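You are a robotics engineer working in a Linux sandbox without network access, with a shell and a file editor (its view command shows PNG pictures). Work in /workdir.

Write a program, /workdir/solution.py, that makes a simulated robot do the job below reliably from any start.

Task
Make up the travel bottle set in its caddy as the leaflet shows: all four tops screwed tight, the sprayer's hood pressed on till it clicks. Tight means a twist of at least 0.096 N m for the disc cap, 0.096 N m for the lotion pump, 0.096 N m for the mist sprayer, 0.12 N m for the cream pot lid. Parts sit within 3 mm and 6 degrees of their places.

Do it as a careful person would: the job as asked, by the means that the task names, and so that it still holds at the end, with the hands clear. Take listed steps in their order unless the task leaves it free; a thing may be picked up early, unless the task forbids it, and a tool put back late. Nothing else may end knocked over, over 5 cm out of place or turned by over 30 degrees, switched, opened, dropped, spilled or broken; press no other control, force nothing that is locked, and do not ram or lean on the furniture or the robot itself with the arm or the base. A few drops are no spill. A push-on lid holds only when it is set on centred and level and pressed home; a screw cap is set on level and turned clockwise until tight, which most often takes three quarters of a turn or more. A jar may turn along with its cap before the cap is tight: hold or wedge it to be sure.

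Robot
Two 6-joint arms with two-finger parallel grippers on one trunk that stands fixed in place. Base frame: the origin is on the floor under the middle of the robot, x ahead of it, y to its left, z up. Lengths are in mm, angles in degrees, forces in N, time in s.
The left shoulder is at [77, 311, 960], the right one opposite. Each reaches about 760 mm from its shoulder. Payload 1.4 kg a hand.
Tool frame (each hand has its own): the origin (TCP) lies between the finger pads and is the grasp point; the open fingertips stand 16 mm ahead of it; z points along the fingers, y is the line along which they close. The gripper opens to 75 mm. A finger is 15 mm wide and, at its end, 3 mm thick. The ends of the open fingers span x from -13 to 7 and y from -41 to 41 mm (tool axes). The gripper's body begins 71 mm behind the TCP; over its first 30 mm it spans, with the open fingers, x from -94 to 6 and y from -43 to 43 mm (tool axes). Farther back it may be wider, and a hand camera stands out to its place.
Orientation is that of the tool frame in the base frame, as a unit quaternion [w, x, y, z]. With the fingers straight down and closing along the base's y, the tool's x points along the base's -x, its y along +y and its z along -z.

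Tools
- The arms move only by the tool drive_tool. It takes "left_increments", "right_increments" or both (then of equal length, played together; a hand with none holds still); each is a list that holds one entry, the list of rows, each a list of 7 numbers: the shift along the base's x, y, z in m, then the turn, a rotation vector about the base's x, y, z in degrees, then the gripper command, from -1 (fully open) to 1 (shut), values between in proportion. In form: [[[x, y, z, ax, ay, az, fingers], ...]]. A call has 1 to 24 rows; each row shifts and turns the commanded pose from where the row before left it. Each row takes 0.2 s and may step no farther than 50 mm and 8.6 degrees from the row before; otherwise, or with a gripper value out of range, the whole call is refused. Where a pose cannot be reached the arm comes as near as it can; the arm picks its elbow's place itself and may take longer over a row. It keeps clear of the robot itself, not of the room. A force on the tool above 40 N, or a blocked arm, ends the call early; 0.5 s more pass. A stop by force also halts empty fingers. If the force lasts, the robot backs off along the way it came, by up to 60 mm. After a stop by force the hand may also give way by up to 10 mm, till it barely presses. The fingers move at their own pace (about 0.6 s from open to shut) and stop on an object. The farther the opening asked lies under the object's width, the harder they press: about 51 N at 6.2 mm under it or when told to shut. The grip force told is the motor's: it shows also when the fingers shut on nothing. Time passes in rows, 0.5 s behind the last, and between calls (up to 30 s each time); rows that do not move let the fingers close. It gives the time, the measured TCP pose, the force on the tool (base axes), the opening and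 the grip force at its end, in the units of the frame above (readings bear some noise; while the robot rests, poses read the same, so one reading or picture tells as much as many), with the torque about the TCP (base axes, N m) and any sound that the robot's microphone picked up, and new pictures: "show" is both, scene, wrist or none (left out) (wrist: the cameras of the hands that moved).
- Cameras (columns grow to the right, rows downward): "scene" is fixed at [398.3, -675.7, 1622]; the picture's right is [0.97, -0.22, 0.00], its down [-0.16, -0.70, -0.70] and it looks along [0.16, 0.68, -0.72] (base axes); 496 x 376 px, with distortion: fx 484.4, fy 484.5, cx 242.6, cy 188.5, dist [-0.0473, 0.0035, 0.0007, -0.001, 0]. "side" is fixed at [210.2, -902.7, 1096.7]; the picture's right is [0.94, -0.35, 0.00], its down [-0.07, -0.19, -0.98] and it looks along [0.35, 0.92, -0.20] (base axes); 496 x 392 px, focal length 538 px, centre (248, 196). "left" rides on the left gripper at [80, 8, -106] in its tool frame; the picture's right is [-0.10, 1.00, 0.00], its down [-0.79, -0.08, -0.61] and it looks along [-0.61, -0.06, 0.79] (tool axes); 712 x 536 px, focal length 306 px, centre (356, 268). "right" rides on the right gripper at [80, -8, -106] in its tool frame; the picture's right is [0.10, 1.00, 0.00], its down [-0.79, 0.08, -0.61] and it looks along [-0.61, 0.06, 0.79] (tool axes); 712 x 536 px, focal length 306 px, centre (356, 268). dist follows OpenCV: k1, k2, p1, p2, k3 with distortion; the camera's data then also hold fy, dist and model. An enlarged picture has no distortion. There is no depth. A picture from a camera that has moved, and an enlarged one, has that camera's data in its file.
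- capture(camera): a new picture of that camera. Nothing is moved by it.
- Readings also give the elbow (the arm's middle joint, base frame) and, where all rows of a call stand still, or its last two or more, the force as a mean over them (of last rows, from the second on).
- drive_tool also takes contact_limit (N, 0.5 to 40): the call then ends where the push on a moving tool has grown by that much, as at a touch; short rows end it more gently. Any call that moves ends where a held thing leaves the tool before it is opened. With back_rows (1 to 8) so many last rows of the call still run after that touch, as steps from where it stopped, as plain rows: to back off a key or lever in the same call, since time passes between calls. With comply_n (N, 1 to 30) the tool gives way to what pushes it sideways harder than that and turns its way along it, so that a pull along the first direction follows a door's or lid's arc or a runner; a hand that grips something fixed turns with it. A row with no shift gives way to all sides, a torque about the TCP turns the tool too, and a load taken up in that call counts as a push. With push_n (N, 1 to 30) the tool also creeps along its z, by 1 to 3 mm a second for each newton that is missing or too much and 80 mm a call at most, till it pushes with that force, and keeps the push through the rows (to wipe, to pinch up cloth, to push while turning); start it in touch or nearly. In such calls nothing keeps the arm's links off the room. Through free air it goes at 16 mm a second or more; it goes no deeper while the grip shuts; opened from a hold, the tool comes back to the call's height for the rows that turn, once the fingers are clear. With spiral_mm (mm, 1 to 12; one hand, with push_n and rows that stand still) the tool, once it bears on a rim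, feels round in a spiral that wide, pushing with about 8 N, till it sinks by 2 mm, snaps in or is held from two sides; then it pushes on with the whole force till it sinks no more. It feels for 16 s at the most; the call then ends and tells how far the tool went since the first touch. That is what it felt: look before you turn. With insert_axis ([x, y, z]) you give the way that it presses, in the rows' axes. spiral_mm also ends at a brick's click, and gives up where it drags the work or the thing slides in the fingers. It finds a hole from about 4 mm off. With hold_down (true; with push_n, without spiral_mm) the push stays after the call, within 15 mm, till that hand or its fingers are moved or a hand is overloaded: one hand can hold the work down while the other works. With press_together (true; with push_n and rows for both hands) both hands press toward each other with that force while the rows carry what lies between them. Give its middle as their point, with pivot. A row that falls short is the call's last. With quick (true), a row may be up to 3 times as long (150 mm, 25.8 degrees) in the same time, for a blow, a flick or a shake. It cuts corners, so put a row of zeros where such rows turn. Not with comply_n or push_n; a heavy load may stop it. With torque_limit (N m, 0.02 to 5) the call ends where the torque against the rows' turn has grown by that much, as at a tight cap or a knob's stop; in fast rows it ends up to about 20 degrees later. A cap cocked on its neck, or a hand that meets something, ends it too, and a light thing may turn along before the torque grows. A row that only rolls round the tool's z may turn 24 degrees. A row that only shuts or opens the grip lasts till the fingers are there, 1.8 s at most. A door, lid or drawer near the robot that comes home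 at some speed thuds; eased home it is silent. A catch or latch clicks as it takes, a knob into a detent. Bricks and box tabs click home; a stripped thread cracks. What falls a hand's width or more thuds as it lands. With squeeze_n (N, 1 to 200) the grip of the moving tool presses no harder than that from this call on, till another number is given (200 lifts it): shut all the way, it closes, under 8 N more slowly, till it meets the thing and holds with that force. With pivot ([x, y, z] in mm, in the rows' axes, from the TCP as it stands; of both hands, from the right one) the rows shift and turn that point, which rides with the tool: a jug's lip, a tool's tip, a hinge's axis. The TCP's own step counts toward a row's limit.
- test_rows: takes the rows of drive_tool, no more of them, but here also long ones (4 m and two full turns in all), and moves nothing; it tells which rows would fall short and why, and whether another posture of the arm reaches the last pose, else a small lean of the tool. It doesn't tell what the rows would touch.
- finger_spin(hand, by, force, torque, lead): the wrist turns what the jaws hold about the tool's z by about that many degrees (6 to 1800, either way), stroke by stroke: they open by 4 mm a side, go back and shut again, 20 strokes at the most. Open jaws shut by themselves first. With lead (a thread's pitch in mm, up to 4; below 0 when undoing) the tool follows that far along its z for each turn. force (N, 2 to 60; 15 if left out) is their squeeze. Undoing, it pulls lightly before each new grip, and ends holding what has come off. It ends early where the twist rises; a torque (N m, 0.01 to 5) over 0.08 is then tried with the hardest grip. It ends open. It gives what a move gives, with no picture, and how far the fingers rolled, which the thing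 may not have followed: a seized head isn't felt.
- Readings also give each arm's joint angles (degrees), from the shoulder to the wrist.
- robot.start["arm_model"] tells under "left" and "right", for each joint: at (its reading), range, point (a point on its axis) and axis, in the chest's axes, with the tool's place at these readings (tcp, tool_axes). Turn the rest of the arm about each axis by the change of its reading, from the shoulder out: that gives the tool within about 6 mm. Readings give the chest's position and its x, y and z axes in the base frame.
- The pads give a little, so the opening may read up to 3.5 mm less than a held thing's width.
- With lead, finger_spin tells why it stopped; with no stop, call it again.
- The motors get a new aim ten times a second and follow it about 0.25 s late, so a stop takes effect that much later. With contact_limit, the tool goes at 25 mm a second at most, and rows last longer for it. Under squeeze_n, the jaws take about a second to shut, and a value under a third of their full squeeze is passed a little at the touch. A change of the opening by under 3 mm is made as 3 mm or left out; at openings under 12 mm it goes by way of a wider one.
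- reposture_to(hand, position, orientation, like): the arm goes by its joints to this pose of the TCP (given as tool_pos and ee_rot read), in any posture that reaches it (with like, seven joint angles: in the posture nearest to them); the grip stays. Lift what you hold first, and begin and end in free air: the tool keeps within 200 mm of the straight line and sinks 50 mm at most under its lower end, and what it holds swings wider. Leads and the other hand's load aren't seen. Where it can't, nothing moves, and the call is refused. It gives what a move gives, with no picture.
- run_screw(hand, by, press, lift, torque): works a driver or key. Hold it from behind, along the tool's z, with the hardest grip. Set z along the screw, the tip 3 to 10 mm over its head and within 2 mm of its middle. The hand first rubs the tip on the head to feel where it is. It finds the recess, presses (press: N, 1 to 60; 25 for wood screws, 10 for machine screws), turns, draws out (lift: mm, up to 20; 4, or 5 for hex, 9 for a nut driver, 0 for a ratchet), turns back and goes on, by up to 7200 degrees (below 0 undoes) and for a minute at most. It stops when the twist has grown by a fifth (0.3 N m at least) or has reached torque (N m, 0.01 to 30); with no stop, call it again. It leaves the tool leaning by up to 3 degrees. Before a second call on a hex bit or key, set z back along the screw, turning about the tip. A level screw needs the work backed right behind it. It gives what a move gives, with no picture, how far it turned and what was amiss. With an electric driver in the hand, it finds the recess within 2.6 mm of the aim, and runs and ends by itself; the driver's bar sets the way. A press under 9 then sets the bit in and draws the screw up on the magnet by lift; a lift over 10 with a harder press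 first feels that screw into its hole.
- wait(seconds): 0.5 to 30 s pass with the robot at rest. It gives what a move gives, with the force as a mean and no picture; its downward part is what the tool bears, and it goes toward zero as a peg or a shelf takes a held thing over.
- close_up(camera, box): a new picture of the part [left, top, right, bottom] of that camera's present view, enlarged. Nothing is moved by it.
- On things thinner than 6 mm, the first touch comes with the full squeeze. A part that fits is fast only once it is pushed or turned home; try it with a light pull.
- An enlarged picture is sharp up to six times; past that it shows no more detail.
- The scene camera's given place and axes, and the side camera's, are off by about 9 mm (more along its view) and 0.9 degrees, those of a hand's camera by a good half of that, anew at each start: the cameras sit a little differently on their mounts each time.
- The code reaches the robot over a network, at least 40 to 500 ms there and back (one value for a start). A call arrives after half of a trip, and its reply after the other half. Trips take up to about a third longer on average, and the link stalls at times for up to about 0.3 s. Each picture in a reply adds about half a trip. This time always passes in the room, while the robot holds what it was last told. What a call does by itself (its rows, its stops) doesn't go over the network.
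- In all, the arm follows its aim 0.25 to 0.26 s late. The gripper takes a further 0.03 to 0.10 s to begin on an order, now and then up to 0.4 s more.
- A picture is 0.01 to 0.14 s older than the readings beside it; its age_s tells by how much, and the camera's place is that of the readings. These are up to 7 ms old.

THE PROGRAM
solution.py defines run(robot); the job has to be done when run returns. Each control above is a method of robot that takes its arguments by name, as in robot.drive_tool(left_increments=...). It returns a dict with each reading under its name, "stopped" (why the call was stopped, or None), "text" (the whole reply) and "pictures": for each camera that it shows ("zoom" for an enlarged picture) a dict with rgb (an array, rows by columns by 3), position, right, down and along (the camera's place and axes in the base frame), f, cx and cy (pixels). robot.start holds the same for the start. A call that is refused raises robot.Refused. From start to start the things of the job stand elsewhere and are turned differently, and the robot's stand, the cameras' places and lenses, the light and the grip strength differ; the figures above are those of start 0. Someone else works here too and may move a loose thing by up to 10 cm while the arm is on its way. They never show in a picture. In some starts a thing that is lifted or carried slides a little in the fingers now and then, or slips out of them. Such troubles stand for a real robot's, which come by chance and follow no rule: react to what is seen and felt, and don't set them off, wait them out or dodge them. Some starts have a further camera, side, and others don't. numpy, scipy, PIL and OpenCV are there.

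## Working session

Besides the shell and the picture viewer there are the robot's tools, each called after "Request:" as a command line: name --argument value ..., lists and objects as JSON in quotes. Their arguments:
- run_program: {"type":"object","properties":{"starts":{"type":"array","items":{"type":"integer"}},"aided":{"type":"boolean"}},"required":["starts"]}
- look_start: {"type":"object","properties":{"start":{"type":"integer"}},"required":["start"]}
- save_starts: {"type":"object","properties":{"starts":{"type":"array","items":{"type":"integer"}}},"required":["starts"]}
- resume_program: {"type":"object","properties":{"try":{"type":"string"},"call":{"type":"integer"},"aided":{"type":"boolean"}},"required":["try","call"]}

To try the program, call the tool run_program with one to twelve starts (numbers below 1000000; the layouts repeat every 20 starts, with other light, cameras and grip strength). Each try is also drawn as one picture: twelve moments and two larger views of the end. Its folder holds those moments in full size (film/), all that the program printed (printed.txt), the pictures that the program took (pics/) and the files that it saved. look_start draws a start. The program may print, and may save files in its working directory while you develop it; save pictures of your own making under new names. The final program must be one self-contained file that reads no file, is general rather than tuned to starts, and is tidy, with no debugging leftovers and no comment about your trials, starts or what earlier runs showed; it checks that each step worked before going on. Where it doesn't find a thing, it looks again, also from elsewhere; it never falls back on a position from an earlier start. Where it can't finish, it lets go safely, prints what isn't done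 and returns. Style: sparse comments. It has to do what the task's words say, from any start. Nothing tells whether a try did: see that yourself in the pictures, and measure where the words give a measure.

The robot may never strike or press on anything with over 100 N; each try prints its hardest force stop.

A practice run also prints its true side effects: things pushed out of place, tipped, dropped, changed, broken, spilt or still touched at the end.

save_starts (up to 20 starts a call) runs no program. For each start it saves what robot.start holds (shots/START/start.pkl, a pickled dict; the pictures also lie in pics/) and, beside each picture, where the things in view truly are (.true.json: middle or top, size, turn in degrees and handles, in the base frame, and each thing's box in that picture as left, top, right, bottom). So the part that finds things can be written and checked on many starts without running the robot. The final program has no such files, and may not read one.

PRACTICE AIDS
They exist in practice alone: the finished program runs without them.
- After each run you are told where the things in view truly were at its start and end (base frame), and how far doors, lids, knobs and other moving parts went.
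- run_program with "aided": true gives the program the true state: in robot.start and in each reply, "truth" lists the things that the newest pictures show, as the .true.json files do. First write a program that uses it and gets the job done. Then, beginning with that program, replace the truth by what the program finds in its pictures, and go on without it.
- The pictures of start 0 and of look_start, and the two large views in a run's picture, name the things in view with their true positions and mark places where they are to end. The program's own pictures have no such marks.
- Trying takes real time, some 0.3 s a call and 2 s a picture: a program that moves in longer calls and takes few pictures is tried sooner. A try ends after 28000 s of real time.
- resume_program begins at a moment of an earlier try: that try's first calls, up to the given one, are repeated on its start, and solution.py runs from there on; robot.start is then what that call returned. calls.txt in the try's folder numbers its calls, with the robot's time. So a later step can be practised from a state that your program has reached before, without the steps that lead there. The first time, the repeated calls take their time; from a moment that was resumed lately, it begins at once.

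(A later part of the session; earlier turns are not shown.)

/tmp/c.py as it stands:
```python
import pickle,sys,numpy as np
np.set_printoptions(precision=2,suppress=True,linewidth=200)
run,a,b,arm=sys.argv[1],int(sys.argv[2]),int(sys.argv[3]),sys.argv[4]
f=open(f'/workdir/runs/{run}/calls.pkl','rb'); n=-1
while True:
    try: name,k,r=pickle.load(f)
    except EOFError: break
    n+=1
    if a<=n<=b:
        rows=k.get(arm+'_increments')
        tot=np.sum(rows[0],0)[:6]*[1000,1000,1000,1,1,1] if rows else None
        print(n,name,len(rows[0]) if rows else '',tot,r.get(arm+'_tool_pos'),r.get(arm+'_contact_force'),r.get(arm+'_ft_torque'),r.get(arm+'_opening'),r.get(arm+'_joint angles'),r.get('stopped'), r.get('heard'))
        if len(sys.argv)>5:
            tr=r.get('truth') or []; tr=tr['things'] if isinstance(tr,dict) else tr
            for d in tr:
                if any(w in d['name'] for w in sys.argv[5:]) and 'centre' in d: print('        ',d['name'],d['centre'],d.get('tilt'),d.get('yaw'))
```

Request:
run_program --starts '[58,40,41,42,43,44,45,46,47,48]' --aided true

```text
start 58: the program ran to its end; ended at 2235 s after 1198 calls; force stops 0; side effects: none; picture: runs/025_start58/film.png
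truly, at the start (base frame, mm): green refill bottle middle [500.0, 235.0, 792.0], turned -90.0 degrees; orange refill bottle middle [500.0, 160.0, 792.0], turned -90.0 degrees; blue refill bottle middle [500.0, 85.0, 792.0], turned -90.0 degrees; pink cream pot middle [500.0, 5.0, 773.0], turned -90.0 degrees; disc cap middle [490.0, -75.0, 760.0], turned -90.0 degrees; lotion pump middle [656.0, -110.0, 803.0], turned -90.0 degrees; mist sprayer middle [660.0, -185.0, 802.0], turned -90.0 degrees; sprayer hood middle [555.0, -185.0, 761.0], turned 180.0 degrees; cream pot lid middle [480.0, -160.0, 756.0], turned -90.0 degrees; hair towel middle [576.0, 576.0, 763.0], its own corners [[556.0, 567.0, 745.0], [682.0, 479.0, 748.0], [667.0, 660.0, 745.0], [465.0, 712.0, 745.0]], 33% lying open
truly, at the end (base frame, mm): green refill bottle middle [656.0, 210.0, 798.0], turned -90.0 degrees; orange refill bottle middle [656.0, 146.0, 798.0], turned -92.0 degrees; blue refill bottle middle [655.0, 81.0, 798.0], turned -91.0 degrees; pink cream pot middle [654.0, 16.0, 779.0], turned -93.0 degrees; disc cap middle [656.0, 210.0, 843.0], turned -54.0 degrees; lotion pump middle [652.0, 145.0, 820.0], turned -87.0 degrees; mist sprayer middle [655.0, 81.0, 819.0], turned -42.0 degrees; sprayer hood middle [655.0, 81.0, 861.0], turned -174.0 degrees; cream pot lid middle [654.0, 16.0, 803.0], turned -92.0 degrees; hair towel middle [576.0, 576.0, 763.0], its own corners [[556.0, 567.0, 745.0], [682.0, 479.0, 748.0], [667.0, 660.0, 745.0], [465.0, 712.0, 745.0]], 33% lying open; bottle caddy middle [655.0, 114.0, 765.0], turned -91.0 degrees
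The set is made up.

start 40: the program ran to its end; ended at 1918 s after 1057 calls; force stops 0; side effects: none; picture: runs/025_start40/film.png
truly, at the start (base frame, mm): green refill bottle middle [500.0, 235.0, 792.0], turned -90.0 degrees; orange refill bottle middle [500.0, 160.0, 792.0], turned -90.0 degrees; blue refill bottle middle [500.0, 85.0, 792.0], turned -90.0 degrees; pink cream pot middle [500.0, 5.0, 773.0], turned -90.0 degrees; disc cap middle [490.0, -75.0, 760.0], turned -90.0 degrees; lotion pump middle [656.0, -110.0, 803.0], turned -90.0 degrees; mist sprayer middle [660.0, -185.0, 802.0], turned -90.0 degrees; sprayer hood middle [555.0, -185.0, 761.0], turned 180.0 degrees; cream pot lid middle [480.0, -160.0, 756.0], turned -90.0 degrees; bottle caddy middle [655.0, 110.0, 765.0], turned -90.0 degrees; grey work board middle [575.0, 25.0, 777.0], turned -90.0 degrees
truly, at the end (base frame, mm): green refill bottle middle [654.0, 209.0, 798.0], turned -91.0 degrees; orange refill bottle middle [653.0, 145.0, 798.0], turned -92.0 degrees; blue refill bottle middle [651.0, 82.0, 798.0], turned -91.0 degrees; pink cream pot middle [650.0, 15.0, 779.0], turned -93.0 degrees; disc cap middle [654.0, 209.0, 843.0], turned -36.0 degrees; lotion pump middle [649.0, 144.0, 820.0], turned -89.0 degrees; mist sprayer middle [651.0, 82.0, 819.0], turned -45.0 degrees; sprayer hood middle [651.0, 82.0, 861.0], turned -145.0 degrees; cream pot lid middle [650.0, 15.0, 803.0], turned -87.0 degrees; hair towel middle [576.0, 576.0, 763.0], its own corners [[556.0, 567.0, 745.0], [682.0, 479.0, 748.0], [667.0, 660.0, 745.0], [465.0, 712.0, 745.0]], 33% lying open; bottle caddy middle [652.0, 113.0, 765.0], turned -91.0 degrees
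The set is made up.

start 41: the program ran to its end; ended at 1616 s after 1037 calls; force stops 0; side effects: none; picture: runs/025_start41/film.png
truly, at the start (base frame, mm): green refill bottle middle [500.0, 235.0, 792.0], turned -90.0 degrees; orange refill bottle middle [500.0, 160.0, 792.0], turned -90.0 degrees; blue refill bottle middle [500.0, 85.0, 792.0], turned -90.0 degrees; pink cream pot middle [500.0, 5.0, 773.0], turned -90.0 degrees; disc cap middle [490.0, -75.0, 760.0], turned -90.0 degrees; lotion pump middle [656.0, -110.0, 803.0], turned -90.0 degrees; mist sprayer middle [660.0, -185.0, 802.0], turned -90.0 degrees; sprayer hood middle [555.0, -185.0, 761.0], turned 180.0 degrees; cream pot lid middle [480.0, -160.0, 756.0], turned -90.0 degrees; grey work board middle [575.0, 25.0, 777.0], turned -90.0 degrees; bottle caddy middle [655.0, 110.0, 765.0], turned -90.0 degrees
truly, at the end (base frame, mm): green refill bottle middle [658.0, 207.0, 798.0], turned -94.0 degrees; orange refill bottle middle [656.0, 143.0, 798.0], turned -94.0 degrees; blue refill bottle middle [653.0, 80.0, 798.0], turned -92.0 degrees; pink cream pot middle [651.0, 13.0, 779.0], turned -94.0 degrees; disc cap middle [658.0, 207.0, 843.0], turned -53.0 degrees; lotion pump middle [652.0, 144.0, 820.0], turned -93.0 degrees; mist sprayer middle [653.0, 80.0, 819.0], turned -41.0 degrees; sprayer hood middle [653.0, 80.0, 861.0], turned -123.0 degrees; cream pot lid middle [651.0, 13.0, 803.0], turned -89.0 degrees; hair towel middle [576.0, 576.0, 763.0], its own corners [[556.0, 567.0, 745.0], [682.0, 479.0, 748.0], [667.0, 660.0, 745.0], [465.0, 712.0, 745.0]], 33% lying open
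The set is made up.

start 42: the program ran to its end; ended at 1594 s after 1043 calls; force stops 0; side effects: none; picture: runs/025_start42/film.png
truly, at the start (base frame, mm): green refill bottle middle [500.0, 235.0, 792.0], turned -90.0 degrees; orange refill bottle middle [500.0, 160.0, 792.0], turned -90.0 degrees; blue refill bottle middle [500.0, 85.0, 792.0], turned -90.0 degrees; pink cream pot middle [500.0, 5.0, 773.0], turned -90.0 degrees; disc cap middle [490.0, -75.0, 760.0], turned -90.0 degrees; lotion pump middle [656.0, -110.0, 803.0], turned -90.0 degrees; mist sprayer middle [660.0, -185.0, 802.0], turned -90.0 degrees; sprayer hood middle [555.0, -185.0, 761.0], turned 180.0 degrees; cream pot lid middle [480.0, -160.0, 756.0], turned -90.0 degrees; bottle caddy middle [655.0, 110.0, 765.0], turned -90.0 degrees; grey work board middle [575.0, 25.0, 777.0], turned -90.0 degrees
truly, at the end (base frame, mm): green refill bottle middle [660.0, 210.0, 798.0], turned -93.0 degrees; orange refill bottle middle [655.0, 147.0, 798.0], turned -95.0 degrees; blue refill bottle middle [650.0, 83.0, 798.0], turned -94.0 degrees; pink cream pot middle [646.0, 17.0, 779.0], turned -96.0 degrees; disc cap middle [660.0, 210.0, 843.0], turned -49.0 degrees; lotion pump middle [652.0, 147.0, 820.0], turned -94.0 degrees; mist sprayer middle [650.0, 83.0, 819.0], turned -57.0 degrees; sprayer hood middle [650.0, 83.0, 861.0], turned -123.0 degrees; cream pot lid middle [646.0, 17.0, 803.0], turned -87.0 degrees; hair towel middle [576.0, 576.0, 763.0], its own corners [[556.0, 567.0, 745.0], [682.0, 479.0, 748.0], [667.0, 660.0, 745.0], [465.0, 712.0, 745.0]], 33% lying open; bottle caddy middle [653.0, 115.0, 765.0], turned -94.0 degrees
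The set is made up.

start 43: the program ran to its end; ended at 1924 s after 1096 calls; force stops 0; side effects: none; picture: runs/025_start43/film.png
truly, at the start (base frame, mm): green refill bottle middle [500.0, 235.0, 792.0], turned -90.0 degrees; orange refill bottle middle [500.0, 160.0, 792.0], turned -90.0 degrees; blue refill bottle middle [500.0, 85.0, 792.0], turned -90.0 degrees; pink cream pot middle [500.0, 5.0, 773.0], turned -90.0 degrees; disc cap middle [490.0, -75.0, 760.0], turned -90.0 degrees; lotion pump middle [656.0, -110.0, 803.0], turned -90.0 degrees; mist sprayer middle [660.0, -185.0, 802.0], turned -90.0 degrees; sprayer hood middle [555.0, -185.0, 761.0], turned 180.0 degrees; cream pot lid middle [480.0, -160.0, 756.0], turned -90.0 degrees; grey work board middle [575.0, 25.0, 777.0], turned -90.0 degrees; bottle caddy middle [655.0, 110.0, 765.0], turned -90.0 degrees
truly, at the end (base frame, mm): green refill bottle middle [659.0, 209.0, 798.0], turned -91.0 degrees; orange refill bottle middle [657.0, 144.0, 798.0], turned -94.0 degrees; blue refill bottle middle [656.0, 80.0, 798.0], turned -93.0 degrees; pink cream pot middle [654.0, 14.0, 779.0], turned -93.0 degrees; disc cap middle [659.0, 209.0, 843.0], turned -55.0 degrees; lotion pump middle [654.0, 144.0, 820.0], turned -92.0 degrees; mist sprayer middle [656.0, 80.0, 819.0], turned -54.0 degrees; sprayer hood middle [656.0, 80.0, 861.0], turned -176.0 degrees; cream pot lid middle [654.0, 14.0, 803.0], turned -85.0 degrees; hair towel middle [576.0, 576.0, 763.0], its own corners [[556.0, 567.0, 745.0], [682.0, 479.0, 748.0], [667.0, 660.0, 745.0], [465.0, 712.0, 745.0]], 33% lying open
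The set is made up.

start 44: the program ran to its end; ended at 1704 s after 1059 calls; force stops 0; side effects: none; picture: runs/025_start44/film.png
truly, at the start (base frame, mm): green refill bottle middle [500.0, 235.0, 792.0], turned -90.0 degrees; orange refill bottle middle [500.0, 160.0, 792.0], turned -90.0 degrees; blue refill bottle middle [500.0, 85.0, 792.0], turned -90.0 degrees; pink cream pot middle [500.0, 5.0, 773.0], turned -90.0 degrees; disc cap middle [490.0, -75.0, 760.0], turned -90.0 degrees; lotion pump middle [656.0, -110.0, 803.0], turned -90.0 degrees; mist sprayer middle [660.0, -185.0, 802.0], turned -90.0 degrees; sprayer hood middle [555.0, -185.0, 761.0], turned 180.0 degrees; cream pot lid middle [480.0, -160.0, 756.0], turned -90.0 degrees; grey work board middle [575.0, 25.0, 777.0], turned -90.0 degrees; hair towel middle [576.0, 576.0, 763.0], its own corners [[556.0, 567.0, 745.0], [682.0, 479.0, 748.0], [667.0, 660.0, 745.0], [465.0, 712.0, 745.0]], 33% lying open
truly, at the end (base frame, mm): green refill bottle middle [656.0, 209.0, 798.0], turned -94.0 degrees; orange refill bottle middle [651.0, 145.0, 798.0], turned -95.0 degrees; blue refill bottle middle [647.0, 81.0, 798.0], turned -94.0 degrees; pink cream pot middle [642.0, 15.0, 779.0], turned -96.0 degrees; disc cap middle [656.0, 209.0, 843.0], turned -72.0 degrees; lotion pump middle [647.0, 145.0, 820.0], turned -94.0 degrees; mist sprayer middle [647.0, 81.0, 819.0], turned -50.0 degrees; sprayer hood middle [647.0, 81.0, 861.0], turned -169.0 degrees; cream pot lid middle [642.0, 15.0, 803.0], turned -46.0 degrees; hair towel middle [576.0, 576.0, 763.0], its own corners [[556.0, 567.0, 745.0], [682.0, 479.0, 748.0], [667.0, 660.0, 745.0],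 [465.0, 712.0, 745.0]], 33% lying open; bottle caddy middle [649.0, 113.0, 765.0], turned -94.0 degrees
The set is made up.

start 45: the program ran to its end; ended at 1780 s after 1151 calls; force stops 0; side effects: none; picture: runs/025_start45/film.png
truly, at the start (base frame, mm): green refill bottle middle [500.0, 235.0, 792.0], turned -90.0 degrees; orange refill bottle middle [500.0, 160.0, 792.0], turned -90.0 degrees; blue refill bottle middle [500.0, 85.0, 792.0], turned -90.0 degrees; pink cream pot middle [500.0, 5.0, 773.0], turned -90.0 degrees; disc cap middle [490.0, -75.0, 760.0], turned -90.0 degrees; lotion pump middle [656.0, -110.0, 803.0], turned -90.0 degrees; mist sprayer middle [660.0, -185.0, 802.0], turned -90.0 degrees; sprayer hood middle [555.0, -185.0, 761.0], turned 180.0 degrees; cream pot lid middle [480.0, -160.0, 756.0], turned -90.0 degrees; grey work board middle [575.0, 25.0, 777.0], turned -90.0 degrees; bottle caddy middle [655.0, 110.0, 765.0], turned -90.0 degrees
truly, at the end (base frame, mm): green refill bottle middle [652.0, 210.0, 798.0], turned -91.0 degrees; orange refill bottle middle [651.0, 145.0, 798.0], turned -93.0 degrees; blue refill bottle middle [652.0, 82.0, 798.0], turned -91.0 degrees; pink cream pot middle [651.0, 15.0, 779.0], turned -91.0 degrees; disc cap middle [652.0, 210.0, 843.0], turned -52.0 degrees; lotion pump middle [648.0, 146.0, 820.0], turned -93.0 degrees; mist sprayer middle [652.0, 82.0, 819.0], turned -54.0 degrees; sprayer hood middle [652.0, 82.0, 861.0], turned -172.0 degrees; cream pot lid middle [651.0, 15.0, 803.0], turned -56.0 degrees; hair towel middle [576.0, 576.0, 763.0], its own corners [[556.0, 567.0, 745.0], [682.0, 479.0, 748.0], [667.0, 660.0, 745.0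], [465.0, 712.0, 745.0]], 33% lying open
The set is made up.

start 46: the program ran to its end; ended at 1909 s after 1062 calls; force stops 0; side effects: none; picture: runs/025_start46/film.png
truly, at the start (base frame, mm): green refill bottle middle [500.0, 235.0, 792.0], turned -90.0 degrees; orange refill bottle middle [500.0, 160.0, 792.0], turned -90.0 degrees; blue refill bottle middle [500.0, 85.0, 792.0], turned -90.0 degrees; pink cream pot middle [500.0, 5.0, 773.0], turned -90.0 degrees; disc cap middle [490.0, -75.0, 760.0], turned -90.0 degrees; lotion pump middle [656.0, -110.0, 803.0], turned -90.0 degrees; mist sprayer middle [660.0, -185.0, 802.0], turned -90.0 degrees; sprayer hood middle [555.0, -185.0, 761.0], turned 180.0 degrees; cream pot lid middle [480.0, -160.0, 756.0], turned -90.0 degrees; grey work board middle [575.0, 25.0, 777.0], turned -90.0 degrees; bottle caddy middle [655.0, 110.0, 765.0], turned -90.0 degrees
truly, at the end (base frame, mm): green refill bottle middle [659.0, 212.0, 798.0], turned -92.0 degrees; orange refill bottle middle [657.0, 148.0, 798.0], turned -93.0 degrees; blue refill bottle middle [655.0, 83.0, 798.0], turned -91.0 degrees; pink cream pot middle [653.0, 18.0, 779.0], turned -94.0 degrees; disc cap middle [659.0, 212.0, 843.0], turned -45.0 degrees; lotion pump middle [653.0, 148.0, 820.0], turned -92.0 degrees; mist sprayer middle [655.0, 83.0, 819.0], turned -45.0 degrees; sprayer hood middle [655.0, 83.0, 861.0], turned -108.0 degrees; cream pot lid middle [653.0, 18.0, 803.0], turned -87.0 degrees; hair towel middle [576.0, 576.0, 763.0], its own corners [[556.0, 567.0, 745.0], [682.0, 479.0, 748.0], [667.0, 660.0, 745.0], [465.0, 712.0, 745.0]], 33% lying open; bottle caddy middle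 [656.0, 116.0, 765.0], turned -92.0 degrees
The set is made up.

start 47: the program ran to its end; ended at 1803 s after 1171 calls; force stops 0; side effects: none; picture: runs/025_start47/film.png
truly, at the start (base frame, mm): green refill bottle middle [500.0, 235.0, 792.0], turned -90.0 degrees; orange refill bottle middle [500.0, 160.0, 792.0], turned -90.0 degrees; blue refill bottle middle [500.0, 85.0, 792.0], turned -90.0 degrees; pink cream pot middle [500.0, 5.0, 773.0], turned -90.0 degrees; disc cap middle [490.0, -75.0, 760.0], turned -90.0 degrees; lotion pump middle [656.0, -110.0, 803.0], turned -90.0 degrees; mist sprayer middle [660.0, -185.0, 802.0], turned -90.0 degrees; sprayer hood middle [555.0, -185.0, 761.0], turned 180.0 degrees; cream pot lid middle [480.0, -160.0, 756.0], turned -90.0 degrees; grey work board middle [575.0, 25.0, 777.0], turned -90.0 degrees; bottle caddy middle [655.0, 110.0, 765.0], turned -90.0 degrees
truly, at the end (base frame, mm): green refill bottle middle [656.0, 208.0, 798.0], turned -94.0 degrees; orange refill bottle middle [653.0, 144.0, 798.0], turned -95.0 degrees; blue refill bottle middle [650.0, 79.0, 798.0], turned -93.0 degrees; pink cream pot middle [646.0, 14.0, 779.0], turned -95.0 degrees; disc cap middle [656.0, 208.0, 843.0], turned -58.0 degrees; lotion pump middle [649.0, 144.0, 820.0], turned -95.0 degrees; mist sprayer middle [650.0, 79.0, 819.0], turned -56.0 degrees; sprayer hood middle [650.0, 79.0, 861.0], turned -167.0 degrees; cream pot lid middle [646.0, 14.0, 803.0], turned -46.0 degrees; hair towel middle [576.0, 576.0, 763.0], its own corners [[556.0, 567.0, 745.0], [682.0, 479.0, 748.0], [667.0, 660.0, 745.0], [465.0, 712.0, 745.0]], 33% lying open
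The set is made up.

start 48: the program ran to its end; ended at 2299 s after 1378 calls; force stops 0; side effects: none; picture: runs/025_start48/film.png
truly, at the start (base frame, mm): green refill bottle middle [500.0, 235.0, 792.0], turned -90.0 degrees; orange refill bottle middle [500.0, 160.0, 792.0], turned -90.0 degrees; blue refill bottle middle [500.0, 85.0, 792.0], turned -90.0 degrees; pink cream pot middle [500.0, 5.0, 773.0], turned -90.0 degrees; disc cap middle [490.0, -75.0, 760.0], turned -90.0 degrees; lotion pump middle [656.0, -110.0, 803.0], turned -90.0 degrees; mist sprayer middle [660.0, -185.0, 802.0], turned -90.0 degrees; sprayer hood middle [555.0, -185.0, 761.0], turned 180.0 degrees; cream pot lid middle [480.0, -160.0, 756.0], turned -90.0 degrees; hair towel middle [576.0, 576.0, 763.0], its own corners [[556.0, 567.0, 745.0], [682.0, 479.0, 748.0], [667.0, 660.0, 745.0], [465.0, 712.0, 745.0]], 33% lying open
truly, at the end (base frame, mm): green refill bottle middle [649.0, 215.0, 798.0], turned -97.0 degrees; orange refill bottle middle [642.0, 151.0, 798.0], turned -96.0 degrees; blue refill bottle middle [635.0, 88.0, 798.0], turned -97.0 degrees; pink cream pot middle [628.0, 22.0, 779.0], turned -97.0 degrees; disc cap middle [649.0, 215.0, 843.0], turned -60.0 degrees; lotion pump middle [638.0, 151.0, 820.0], turned -93.0 degrees; mist sprayer middle [635.0, 88.0, 819.0], turned -40.0 degrees; sprayer hood middle [635.0, 88.0, 861.0], turned -160.0 degrees; cream pot lid middle [628.0, 22.0, 803.0], turned -84.0 degrees; hair towel middle [576.0, 576.0, 763.0], its own corners [[556.0, 567.0, 745.0], [682.0, 479.0, 748.0], [667.0, 660.0, 745.0], [465.0, 712.0, 745.0]], 33% lying open; bottle caddy middle [639.0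, 120.0, 765.0], turned -96.0 degrees
The set is made up.
```

```bash
cd /workdir; cat tools/sm.sh; tools/sm.sh 025 "poor look\|seen" | cut -c1-170
```

```text
#!/bin/bash
# summary of a run: sm.sh NNN [extra regex]
for d in /workdir/runs/$1_start*; do echo "== $d $(tail -1 $d/calls.txt 2>/dev/null)"; grep -E "PRINT|TROUBLE|DROPPED|TIGHT|HOOD|stopped: [a-z]|Trouble:|Error|SLID${2:+|$2}" $d/log.txt | sed 's/np.float64//g; s/np.int64//g' | cut -c1-${W:-190}; done
== /workdir/runs/025_start40 1057 1918.3 s drive_tool
TROUBLE ['disc'] the disc is not where it was
TIGHT disc 1 625.5 height 77.2 caddy [655.99 105.26 754.62] -1.146196567678347
TIGHT pump 1 709.5 height 76.9 caddy [653.42 105.81 754.63] -1.105838162993482
TIGHT sprayer 1 690.0 height 76.7 caddy [652.67 106.47 754.63] -1.1793566522841399
HOOD [-0.01  0.07 17.26] 0.1898216150708667
TIGHT lid 1 715.5 height 40.7 caddy [654.77 108.08 754.62] -1.3128007174108565
PRINT The set is made up.
== /workdir/runs/025_start41 1037 1616.3 s drive_tool
TIGHT disc 1 621.0 height 77.3 caddy [655.53 108.22 736.7 ] -1.1895929131116678
SLID pump [ 1.18 -0.31 -2.68 -0.48 -1.3   0.22]
TIGHT pump 1 667.5 height 76.9 caddy [655.51 108.28 736.7 ] -1.397163363538846
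TIGHT sprayer 1 684.0 height 76.7 caddy [655.21 109.02 736.69] -1.5650803187699018
HOOD [-0.04  0.06 17.39] 0.1646353167564652
TIGHT lid 1 716.0 height 40.7 caddy [655.39 110.6  736.71] -2.480697531577282
PRINT The set is made up.
== /workdir/runs/025_start42 1043 1593.9 s drive_tool
TIGHT disc 1 618.0 height 76.7 caddy [625.28 130.45 723.03] 0.6534758015465721
TIGHT pump 1 708.0 height 76.9 caddy [624.8  130.6  723.02] 0.4919286050958832
TIGHT sprayer 1 703.5 height 76.8 caddy [623.13 133.41 723.01] -2.341615571207017
HOOD [-0.01  0.07 17.43] 0.2734283092117858
TIGHT lid 1 716 height 40.7 caddy [624.96 135.42 723.  ] -3.085257547288034
PRINT The set is made up.
== /workdir/runs/025_start43 1096 1923.8 s drive_tool
TROUBLE ['pot'] the pot is not where it was
TIGHT disc 1 636.5 height 76.6 caddy [669.69 114.17 732.91] -0.4702222598565865
TIGHT pump 1 737.0 height 76.9 caddy [668.95 114.69 732.91] -1.3986801790069663
TIGHT sprayer 1 684.0 height 76.7 caddy [668.5 114.7 732.9] -1.4537804372278877
HOOD [-0.01  0.11 17.35] 0.19613495967773925
TIGHT lid 1 717.0 height 40.6 caddy [671.88 117.32 732.92] -1.2460448602321839
PRINT The set is made up.
== /workdir/runs/025_start44 1059 1703.9 s drive_tool
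SLID disc [ 0.38  0.16 -2.73 -0.38  0.31 -0.02]
TIGHT disc 1 634.5 height 77.1 caddy [661.2  122.29 758.34] -1.4501695555585021
TIGHT pump 1 718.5 height 76.9 caddy [658.8  124.06 758.34] -2.9560176946068144
TIGHT sprayer 1 694.5 height 76.7 caddy [657.75 124.19 758.34] -3.382182899395686
HOOD [-0.1   0.2  17.27] 0.20146663184302357
TIGHT lid 1 681.0 height 40.7 caddy [656.91 126.56 758.33] -4.517702046326295
PRINT The set is made up.
== /workdir/runs/025_start45 1151 1780.3 s drive_tool
SLID pot [-0.13 -0.05 -3.44  0.03 -0.45  0.03]
TIGHT disc 1 625.5 height 77.3 caddy [667.03 106.56 748.19] 0.7338858720003641
TIGHT pump 1 678.0 height 76.9 caddy [663.22 107.53 748.2 ] 0.25016438809729247
TIGHT sprayer 1 702.0 height 76.6 caddy [662.11 108.15 748.19] -0.03028006620122037
HOOD [-0.11  0.11 17.25] 0.16591860414629908
TROUBLE ['lid'] the lid is not where it was
TIGHT lid 1 690.0 height 40.3 caddy [666.22 110.97 748.18] -0.18984092609363296
PRINT The set is made up.
== /workdir/runs/025_start46 1062 1909.2 s drive_tool
TIGHT disc 1 613.5 height 76.8 caddy [653.51 106.33 742.39] -0.8555262144968502
TIGHT pump 1 660.0 height 76.9 caddy [652.6  107.48 742.39] -0.972486050107392
TIGHT sprayer 1 688.5 height 76.9 caddy [650.13 109.12 742.39] -1.5148771751684151
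HOOD [ 0.02  0.1  17.4 ] 0.1063248785080457
TIGHT lid 1 714.0 height 40.6 caddy [654.06 112.34 742.39] -1.642510013154096
PRINT The set is made up.
== /workdir/runs/025_start47 1171 1802.9 s drive_tool
TIGHT disc 1 634.5 height 77.1 caddy [668.61  93.69 711.02] -1.3748366285149398
TIGHT pump 1 835.0 height 76.9 caddy [667.82  94.12 711.02] -1.7588641584535014
TIGHT sprayer 1 706.5 height 76.7 caddy [666.96  94.   711.01] -2.083317921532061
HOOD [-0.1   0.12 17.41] 0.23072878505117828
TIGHT lid 1 695 height 40.7 caddy [667.51  96.   711.01] -2.492709195080175
PRINT The set is made up.
== /workdir/runs/025_start48 1378 2298.8 s drive_tool
SLID orange [ 0.39 -0.02 -2.43  0.02 -3.05  0.34]
  #183 drive_tool stopped: stopped in row 4 (left hand): the held thing left the tool; the commanded pose is now the measured one {'stopped in row 4 (left hand)': 'the he
TROUBLE ['pot'] the left arm was stopped: stopped in row 4 (left hand): the held thing left the tool; the commanded pose is now the measured one
DROPPED pot
TIGHT disc 1 630.0 height 77.2 caddy [640.8  101.05 752.35] -1.1964710278375468
TIGHT pump 1 774.0 height 77.1 caddy [633.76 104.67 752.35] -3.9337177298725767
TIGHT sprayer 1 678.0 height 76.6 caddy [631.05 106.03 752.34] -4.953239259769272
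HOOD [-0.04  0.03 17.46] 0.1788744505286825
TIGHT lid 1 705.0 height 40.7 caddy [632.19 108.83 752.35] -5.809448965064471
PRINT The set is made up.
== /workdir/runs/025_start58 1198 2235.3 s drive_tool
TROUBLE ['disc'] the disc is not where it was
TIGHT disc 1 639.0 height 77.0 caddy [653.79 107.49 742.6 ] -0.6362752508917654
TIGHT pump 1 745.0 height 76.9 caddy [653.33 107.83 742.6 ] -0.7724905570534271
TIGHT sprayer 1 691.5 height 76.6 caddy [652.56 108.56 742.59] -0.9763912623352643
HOOD [-0.08  0.16 17.18] 0.36678596401583785
TIGHT lid 1 733.5 height 40.4 caddy [657.15 113.67 742.6 ] -0.6335316224204888
PRINT The set is made up.
```

```bash
cd /workdir; grep -h -o "'heard': '[^']*'" runs/02[2-5]*/log.txt | sort | uniq -c; grep -l DROPPED runs/*/log.txt; grep -n -B12 -A28 "held thing left" runs/025_start48/log.txt | cut -c1-230; python3 /tmp/c.py 025_start48 178 186 left pink | cut -c1-200; grep -h "landed\|seen" runs/025*/log.txt | awk '$3>2.0'
```

```text
     36 'heard': 'snap'
runs/021_start0/log.txt
runs/025_start48/log.txt
142-#173 t=313 look left innov [ 0.1  -0.06  0.13  0.12 -0.09 -0.06] all 0.84 board:0.94/48 pot:0.80/266[-0.3  0.6 -0.   0.   0.   0.3] 1.9s
143-      pot est-true [ 0.1 -0.   0.5] lean 0.0/0 yaw 0/-90.0 [748.0, 799.0]
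144-#175 t=315 look left innov [ 0.49  0.38  0.29 -0.05  0.11  0.  ] all 0.89 board:0.87/67 pot:0.84/266[ 0.5 -0.2 -0.   0.   0.   0.3] 1.3s
145-      pot est-true [ 0.6 -0.2  0.5] lean 0.0/0 yaw 0/-90.0 [748.0, 799.0]
146-#177 t=318 look left innov [-0.02 -0.24 -0.06 -0.07  0.07 -0.05] all 0.88 board:0.85/34 pot:0.92/171[ 0.2 -0.   0.   0.   0.  -0.2] 0.9s
147-      pot est-true [ 0.8 -0.2  0.5] lean 0.0/0 yaw 0/-90.0 [748.0, 799.0]
148-      closed pot 41.1 [ 0.54 -0.43  0.84  0.03 -0.04  0.01]
149-#182 t=326 look left innov [ 0.12  0.39 -0.67  0.07  0.04  0.03] all 0.85 board:0.96/25 pot:0.85/171[ 0.1  0.5 -0.5  0.1  0.2  0. ] 1.1s
150-      pot est-true [ 0.4 -0.1  0.4] lean 0.9/1 yaw 0/-90.0 [757.0, 808.0]
151-      hold pot 0.7 0 match 0.85 -> 0.85 0 [0.19 0.11 0.15 0.   0.18 0.  ]
152-      hold pot 6 0 match 0.85 -> 0.89 -0.15 [0.03 0.12 0.02 0.05 0.59 0.06]
153-      taken pot [0.19 0.11 0.15 0.   0.18 0.  ]
154:  #183 drive_tool stopped: stopped in row 4 (left hand): the held thing left the tool; the commanded pose is now the measured one {'stopped in row 4 (left hand)': 'the held thing left the tool; the commanded pose is now the me
155:TROUBLE ['pot'] the left arm was stopped: stopped in row 4 (left hand): the held thing left the tool; the commanded pose is now the measured one
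156-DROPPED pot
157-#194 t=344 look left innov [ 0.85 -0.18  0.84  0.14  0.04  0.07] all 0.81 board:1.00/190 hood:0.58/156 8.2s
158-#198 t=351 look left innov [-0.21  0.12 -0.38  0.    0.09 -0.05] all 0.82 board:1.00/119 2.0s
159-#200 t=354 look left innov [-0.76 -0.86 -0.12 -0.12 -0.02 -0.14] all 0.83 board:1.00/80 1.3s
160-#203 t=364 look right innov [-0.05 -0.17  0.17 -0.1  -0.2  -0.01] all 0.88 board:0.97/172 3.6s
161-#205 t=369 look right innov [-0.64 -0.48 -0.36  0.2   0.08 -0.01] all 0.87 board:0.96/102 1.1s
162-#207 t=373 look right innov [ 0.33  0.48 -0.33  0.07  0.09  0.09] all 0.90 board:1.00/72 1.1s
163-   review caddy 0.51/6.0 0.77/3705 block 0.64/6.6 0.95/1047 green 0.18/5.7 0.86/1174 orange 0.31/5.7 0.83/1096 blue 0.08/4.7 0.87/789 disc 0.74/5.9 0.95/679 lid 0.92/5.9 0.90/865 hood 0.98/6.0 0.74/935 sprayer 0.40/6.6 0.90/83
164-   search pot 3.62 [511.  13.   0.]
165-   review caddy 0.51/6.0 0.77/3708 block 0.64/6.6 0.95/1047 green 0.18/5.7 0.87/1174 orange 0.31/5.7 0.83/1096 blue 0.08/4.7 0.87/794 pot 0.80/5.7 0.83/1657 disc 0.74/5.9 0.95/679 lid 0.92/5.9 0.90/865 hood 0.98/6.0 0.74/935 s
166-PLAN pot left (np.float64(0.2572719185013881), 56) caddy [  0. -98.   6.]
167-#212 t=400 look left innov [-0.86  0.63 -0.05 -0.04 -0.11 -0.04] all 0.85 board:0.98/47 pot:0.82/266[-0.2  0.  -0.   0.   0.   0.4] 1.0s
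168-      pot est-true [-0.   0.9  0.4] lean 0.0/0 yaw 1/-89.0 [748.0, 799.0]
169-#214 t=402 look left innov [0.19 0.04 0.06 0.07 0.17 0.02] all 0.88 board:0.92/61 pot:0.82/266[ 0.1 -0.2 -0.   0.   0.  -0.4] 1.0s
170-      pot est-true [0.1 0.7 0.4] lean 0.0/0 yaw 0/-89.0 [748.0, 799.0]
171-#216 t=405 look left innov [-0.04  0.11 -0.08 -0.04  0.02 -0.01] all 0.89 board:0.70/27 pot:0.94/171[0.1 0.  0.  0.  0.  0.5] 0.8s
172-      pot est-true [0.2 0.7 0.4] lean 0.0/0 yaw 1/-89.0 [748.0, 799.0]
173-      closed pot 41.5 [ 0.82  0.14 -0.14  0.09 -0.25  0.2 ]
174-#220 t=411 look left innov [ 0.12  0.12 -0.4   0.01  0.03  0.04] all 0.86 board:0.87/23 pot:0.88/171[-0.   0.2 -0.3  0.   0.2  0. ] 1.3s
175-      pot est-true [ 0.5  0.1 -0.5] lean 0.3/0 yaw 1/-89.0 [757.0, 808.0]
176-      hold pot 0.7 0 match 0.88 -> 0.87 0 [-0.08  0.05  0.11  0.01  0.2   0.02]
177-      hold pot 6 0 match 0.88 -> 0.93 -0.15 [-0.35  0.12 -0.06  0.07  0.75  0.24]
178-      taken pot [-0.08  0.05  0.11  0.01  0.2   0.02]
179-#222 t=417 look left innov [ 0.48 -0.23  0.56 -0.04 -0.08  0.03] all 0.78 board:1.00/14 caddy:0.79/326[-0.5 -0.  -0.   0.   0.   0.2] pot:0.84/171[ 0.7 -0.3  0.6 -0.1 -0.1  0.1] 0.9s
180-      caddy est-true [-0.3  0.3 -0.1] lean 0.0/0 yaw 1/-90.0 [748.0, 782.0]
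181-      pot est-true [ 0.2  0.6 -0.1] lean 0.5/0 yaw 1/-90.0 [782.0, 834.0]
182-#225 t=420 look left innov [ 0.28  0.08 -0.34  0.03  0.01  0.04] all 0.81 board:0.93/14 caddy:0.75/335[ 0.4  0.   0.  -0.  -0.  -0.1] pot:0.84/171[ 0.3  0.1 -0.3  0.   0.   0. ] 1.1s
183-      caddy est-true [ 0.1  0.3 -0.1] lean 0.0/0 yaw 1/-90.0 [748.0, 782.0]
178 drive_tool 3 [ 2.49 -1.24  8.87 -0.73 -0.91 -0.14] [499.0, 1.2, 797.4] [0.3, -0.8, -1.4] [0.02, 0.03, 0.01] 62.4 [42.9, 44.3, 0.0, 103.7, -16.6, 125.1, 25.8] None None
         pink cream pot [500.0, 5.0, 773.0] 0 -90.0
179 drive_tool 3 [-2.13  2.59 -9.51  0.81  0.84 -0.1 ] [498.8, 2.2, 795.9] [-0.2, -0.2, 0.5] [0.01, 0.02, -0.03] 62.4 [42.8, 44.4, 0.0, 103.6, -16.4, 125.0, 25.8] None None
         pink cream pot [500.0, 5.0, 773.0] 0 -90.0
180 drive_tool 6 [0. 0. 0. 0. 0. 0.] [499.2, 2.3, 795.8] [0.6, 0.0, -0.1] [0.05, 0.0, 0.03] 41.1 [42.8, 44.5, 0.0, 103.8, -16.8, 124.9, 25.4] None None
         pink cream pot [500.0, 4.0, 773.0] 0 -90.0
181 drive_tool 4 [ 2.15 -1.59 20.3  -0.42 -0.63 -0.1 ] [497.9, 3.2, 805.2] [0.4, -0.3, -0.7] [-0.04, 0.02, 0.01] 41.1 [42.8, 42.9, 0.0, 103.4, -14.2, 124.9, 25.3] None None
         pink cream pot [499.0, 6.0, 782.0] 1 -90.0
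182 capture  None None None None None None None None
         pink cream pot [499.0, 6.0, 782.0] 1 -90.0
183 drive_tool 14 [155.85   7.33  20.04   0.4   -0.31   0.4 ] [511.3, 5.5, 852.2] [0.5, -0.7, -0.2] [-0.03, -0.02, -0.02] 0.0 [41.4, 37.9, 0.0, 99.5, -6.4, 123.7, 24.1] stopped in row 4 (left hand): t
         pink cream pot [508.0, 8.0, 773.0] 0 -89.0
184 drive_tool 3 [ 0.12 -1.82  1.69 -0.4  -0.58 -0.03] [512.3, 4.2, 853.3] [0.1, -0.7, 0.5] [0.03, -0.01, 0.01] 0.0 [41.4, 37.9, 0.0, 99.6, -7.0, 123.7, 24.1] None None
         pink cream pot [508.0, 8.0, 773.0] 0 -89.0
185 drive_tool 5 [ 2.2  -0.44 65.06 -0.65 -0.61  0.04] [512.8, 5.4, 914.5] [0.3, -0.1, -0.5] [-0.03, -0.01, 0.0] 0.0 [41.4, 31.4, 0.0, 95.1, 3.5, 124.1, 24.1] None None
         pink cream pot [508.0, 8.0, 773.0] 0 -89.0
186 drive_tool  None [512.8, 5.4, 914.5] [-0.1, 0.2, -0.9] [-0.02, 0.0, 0.01] 0.0 [41.4, 31.4, 0.0, 95.1, 3.5, 124.1, 24.1] None None
         pink cream pot [508.0, 8.0, 773.0] 0 -89.0
```

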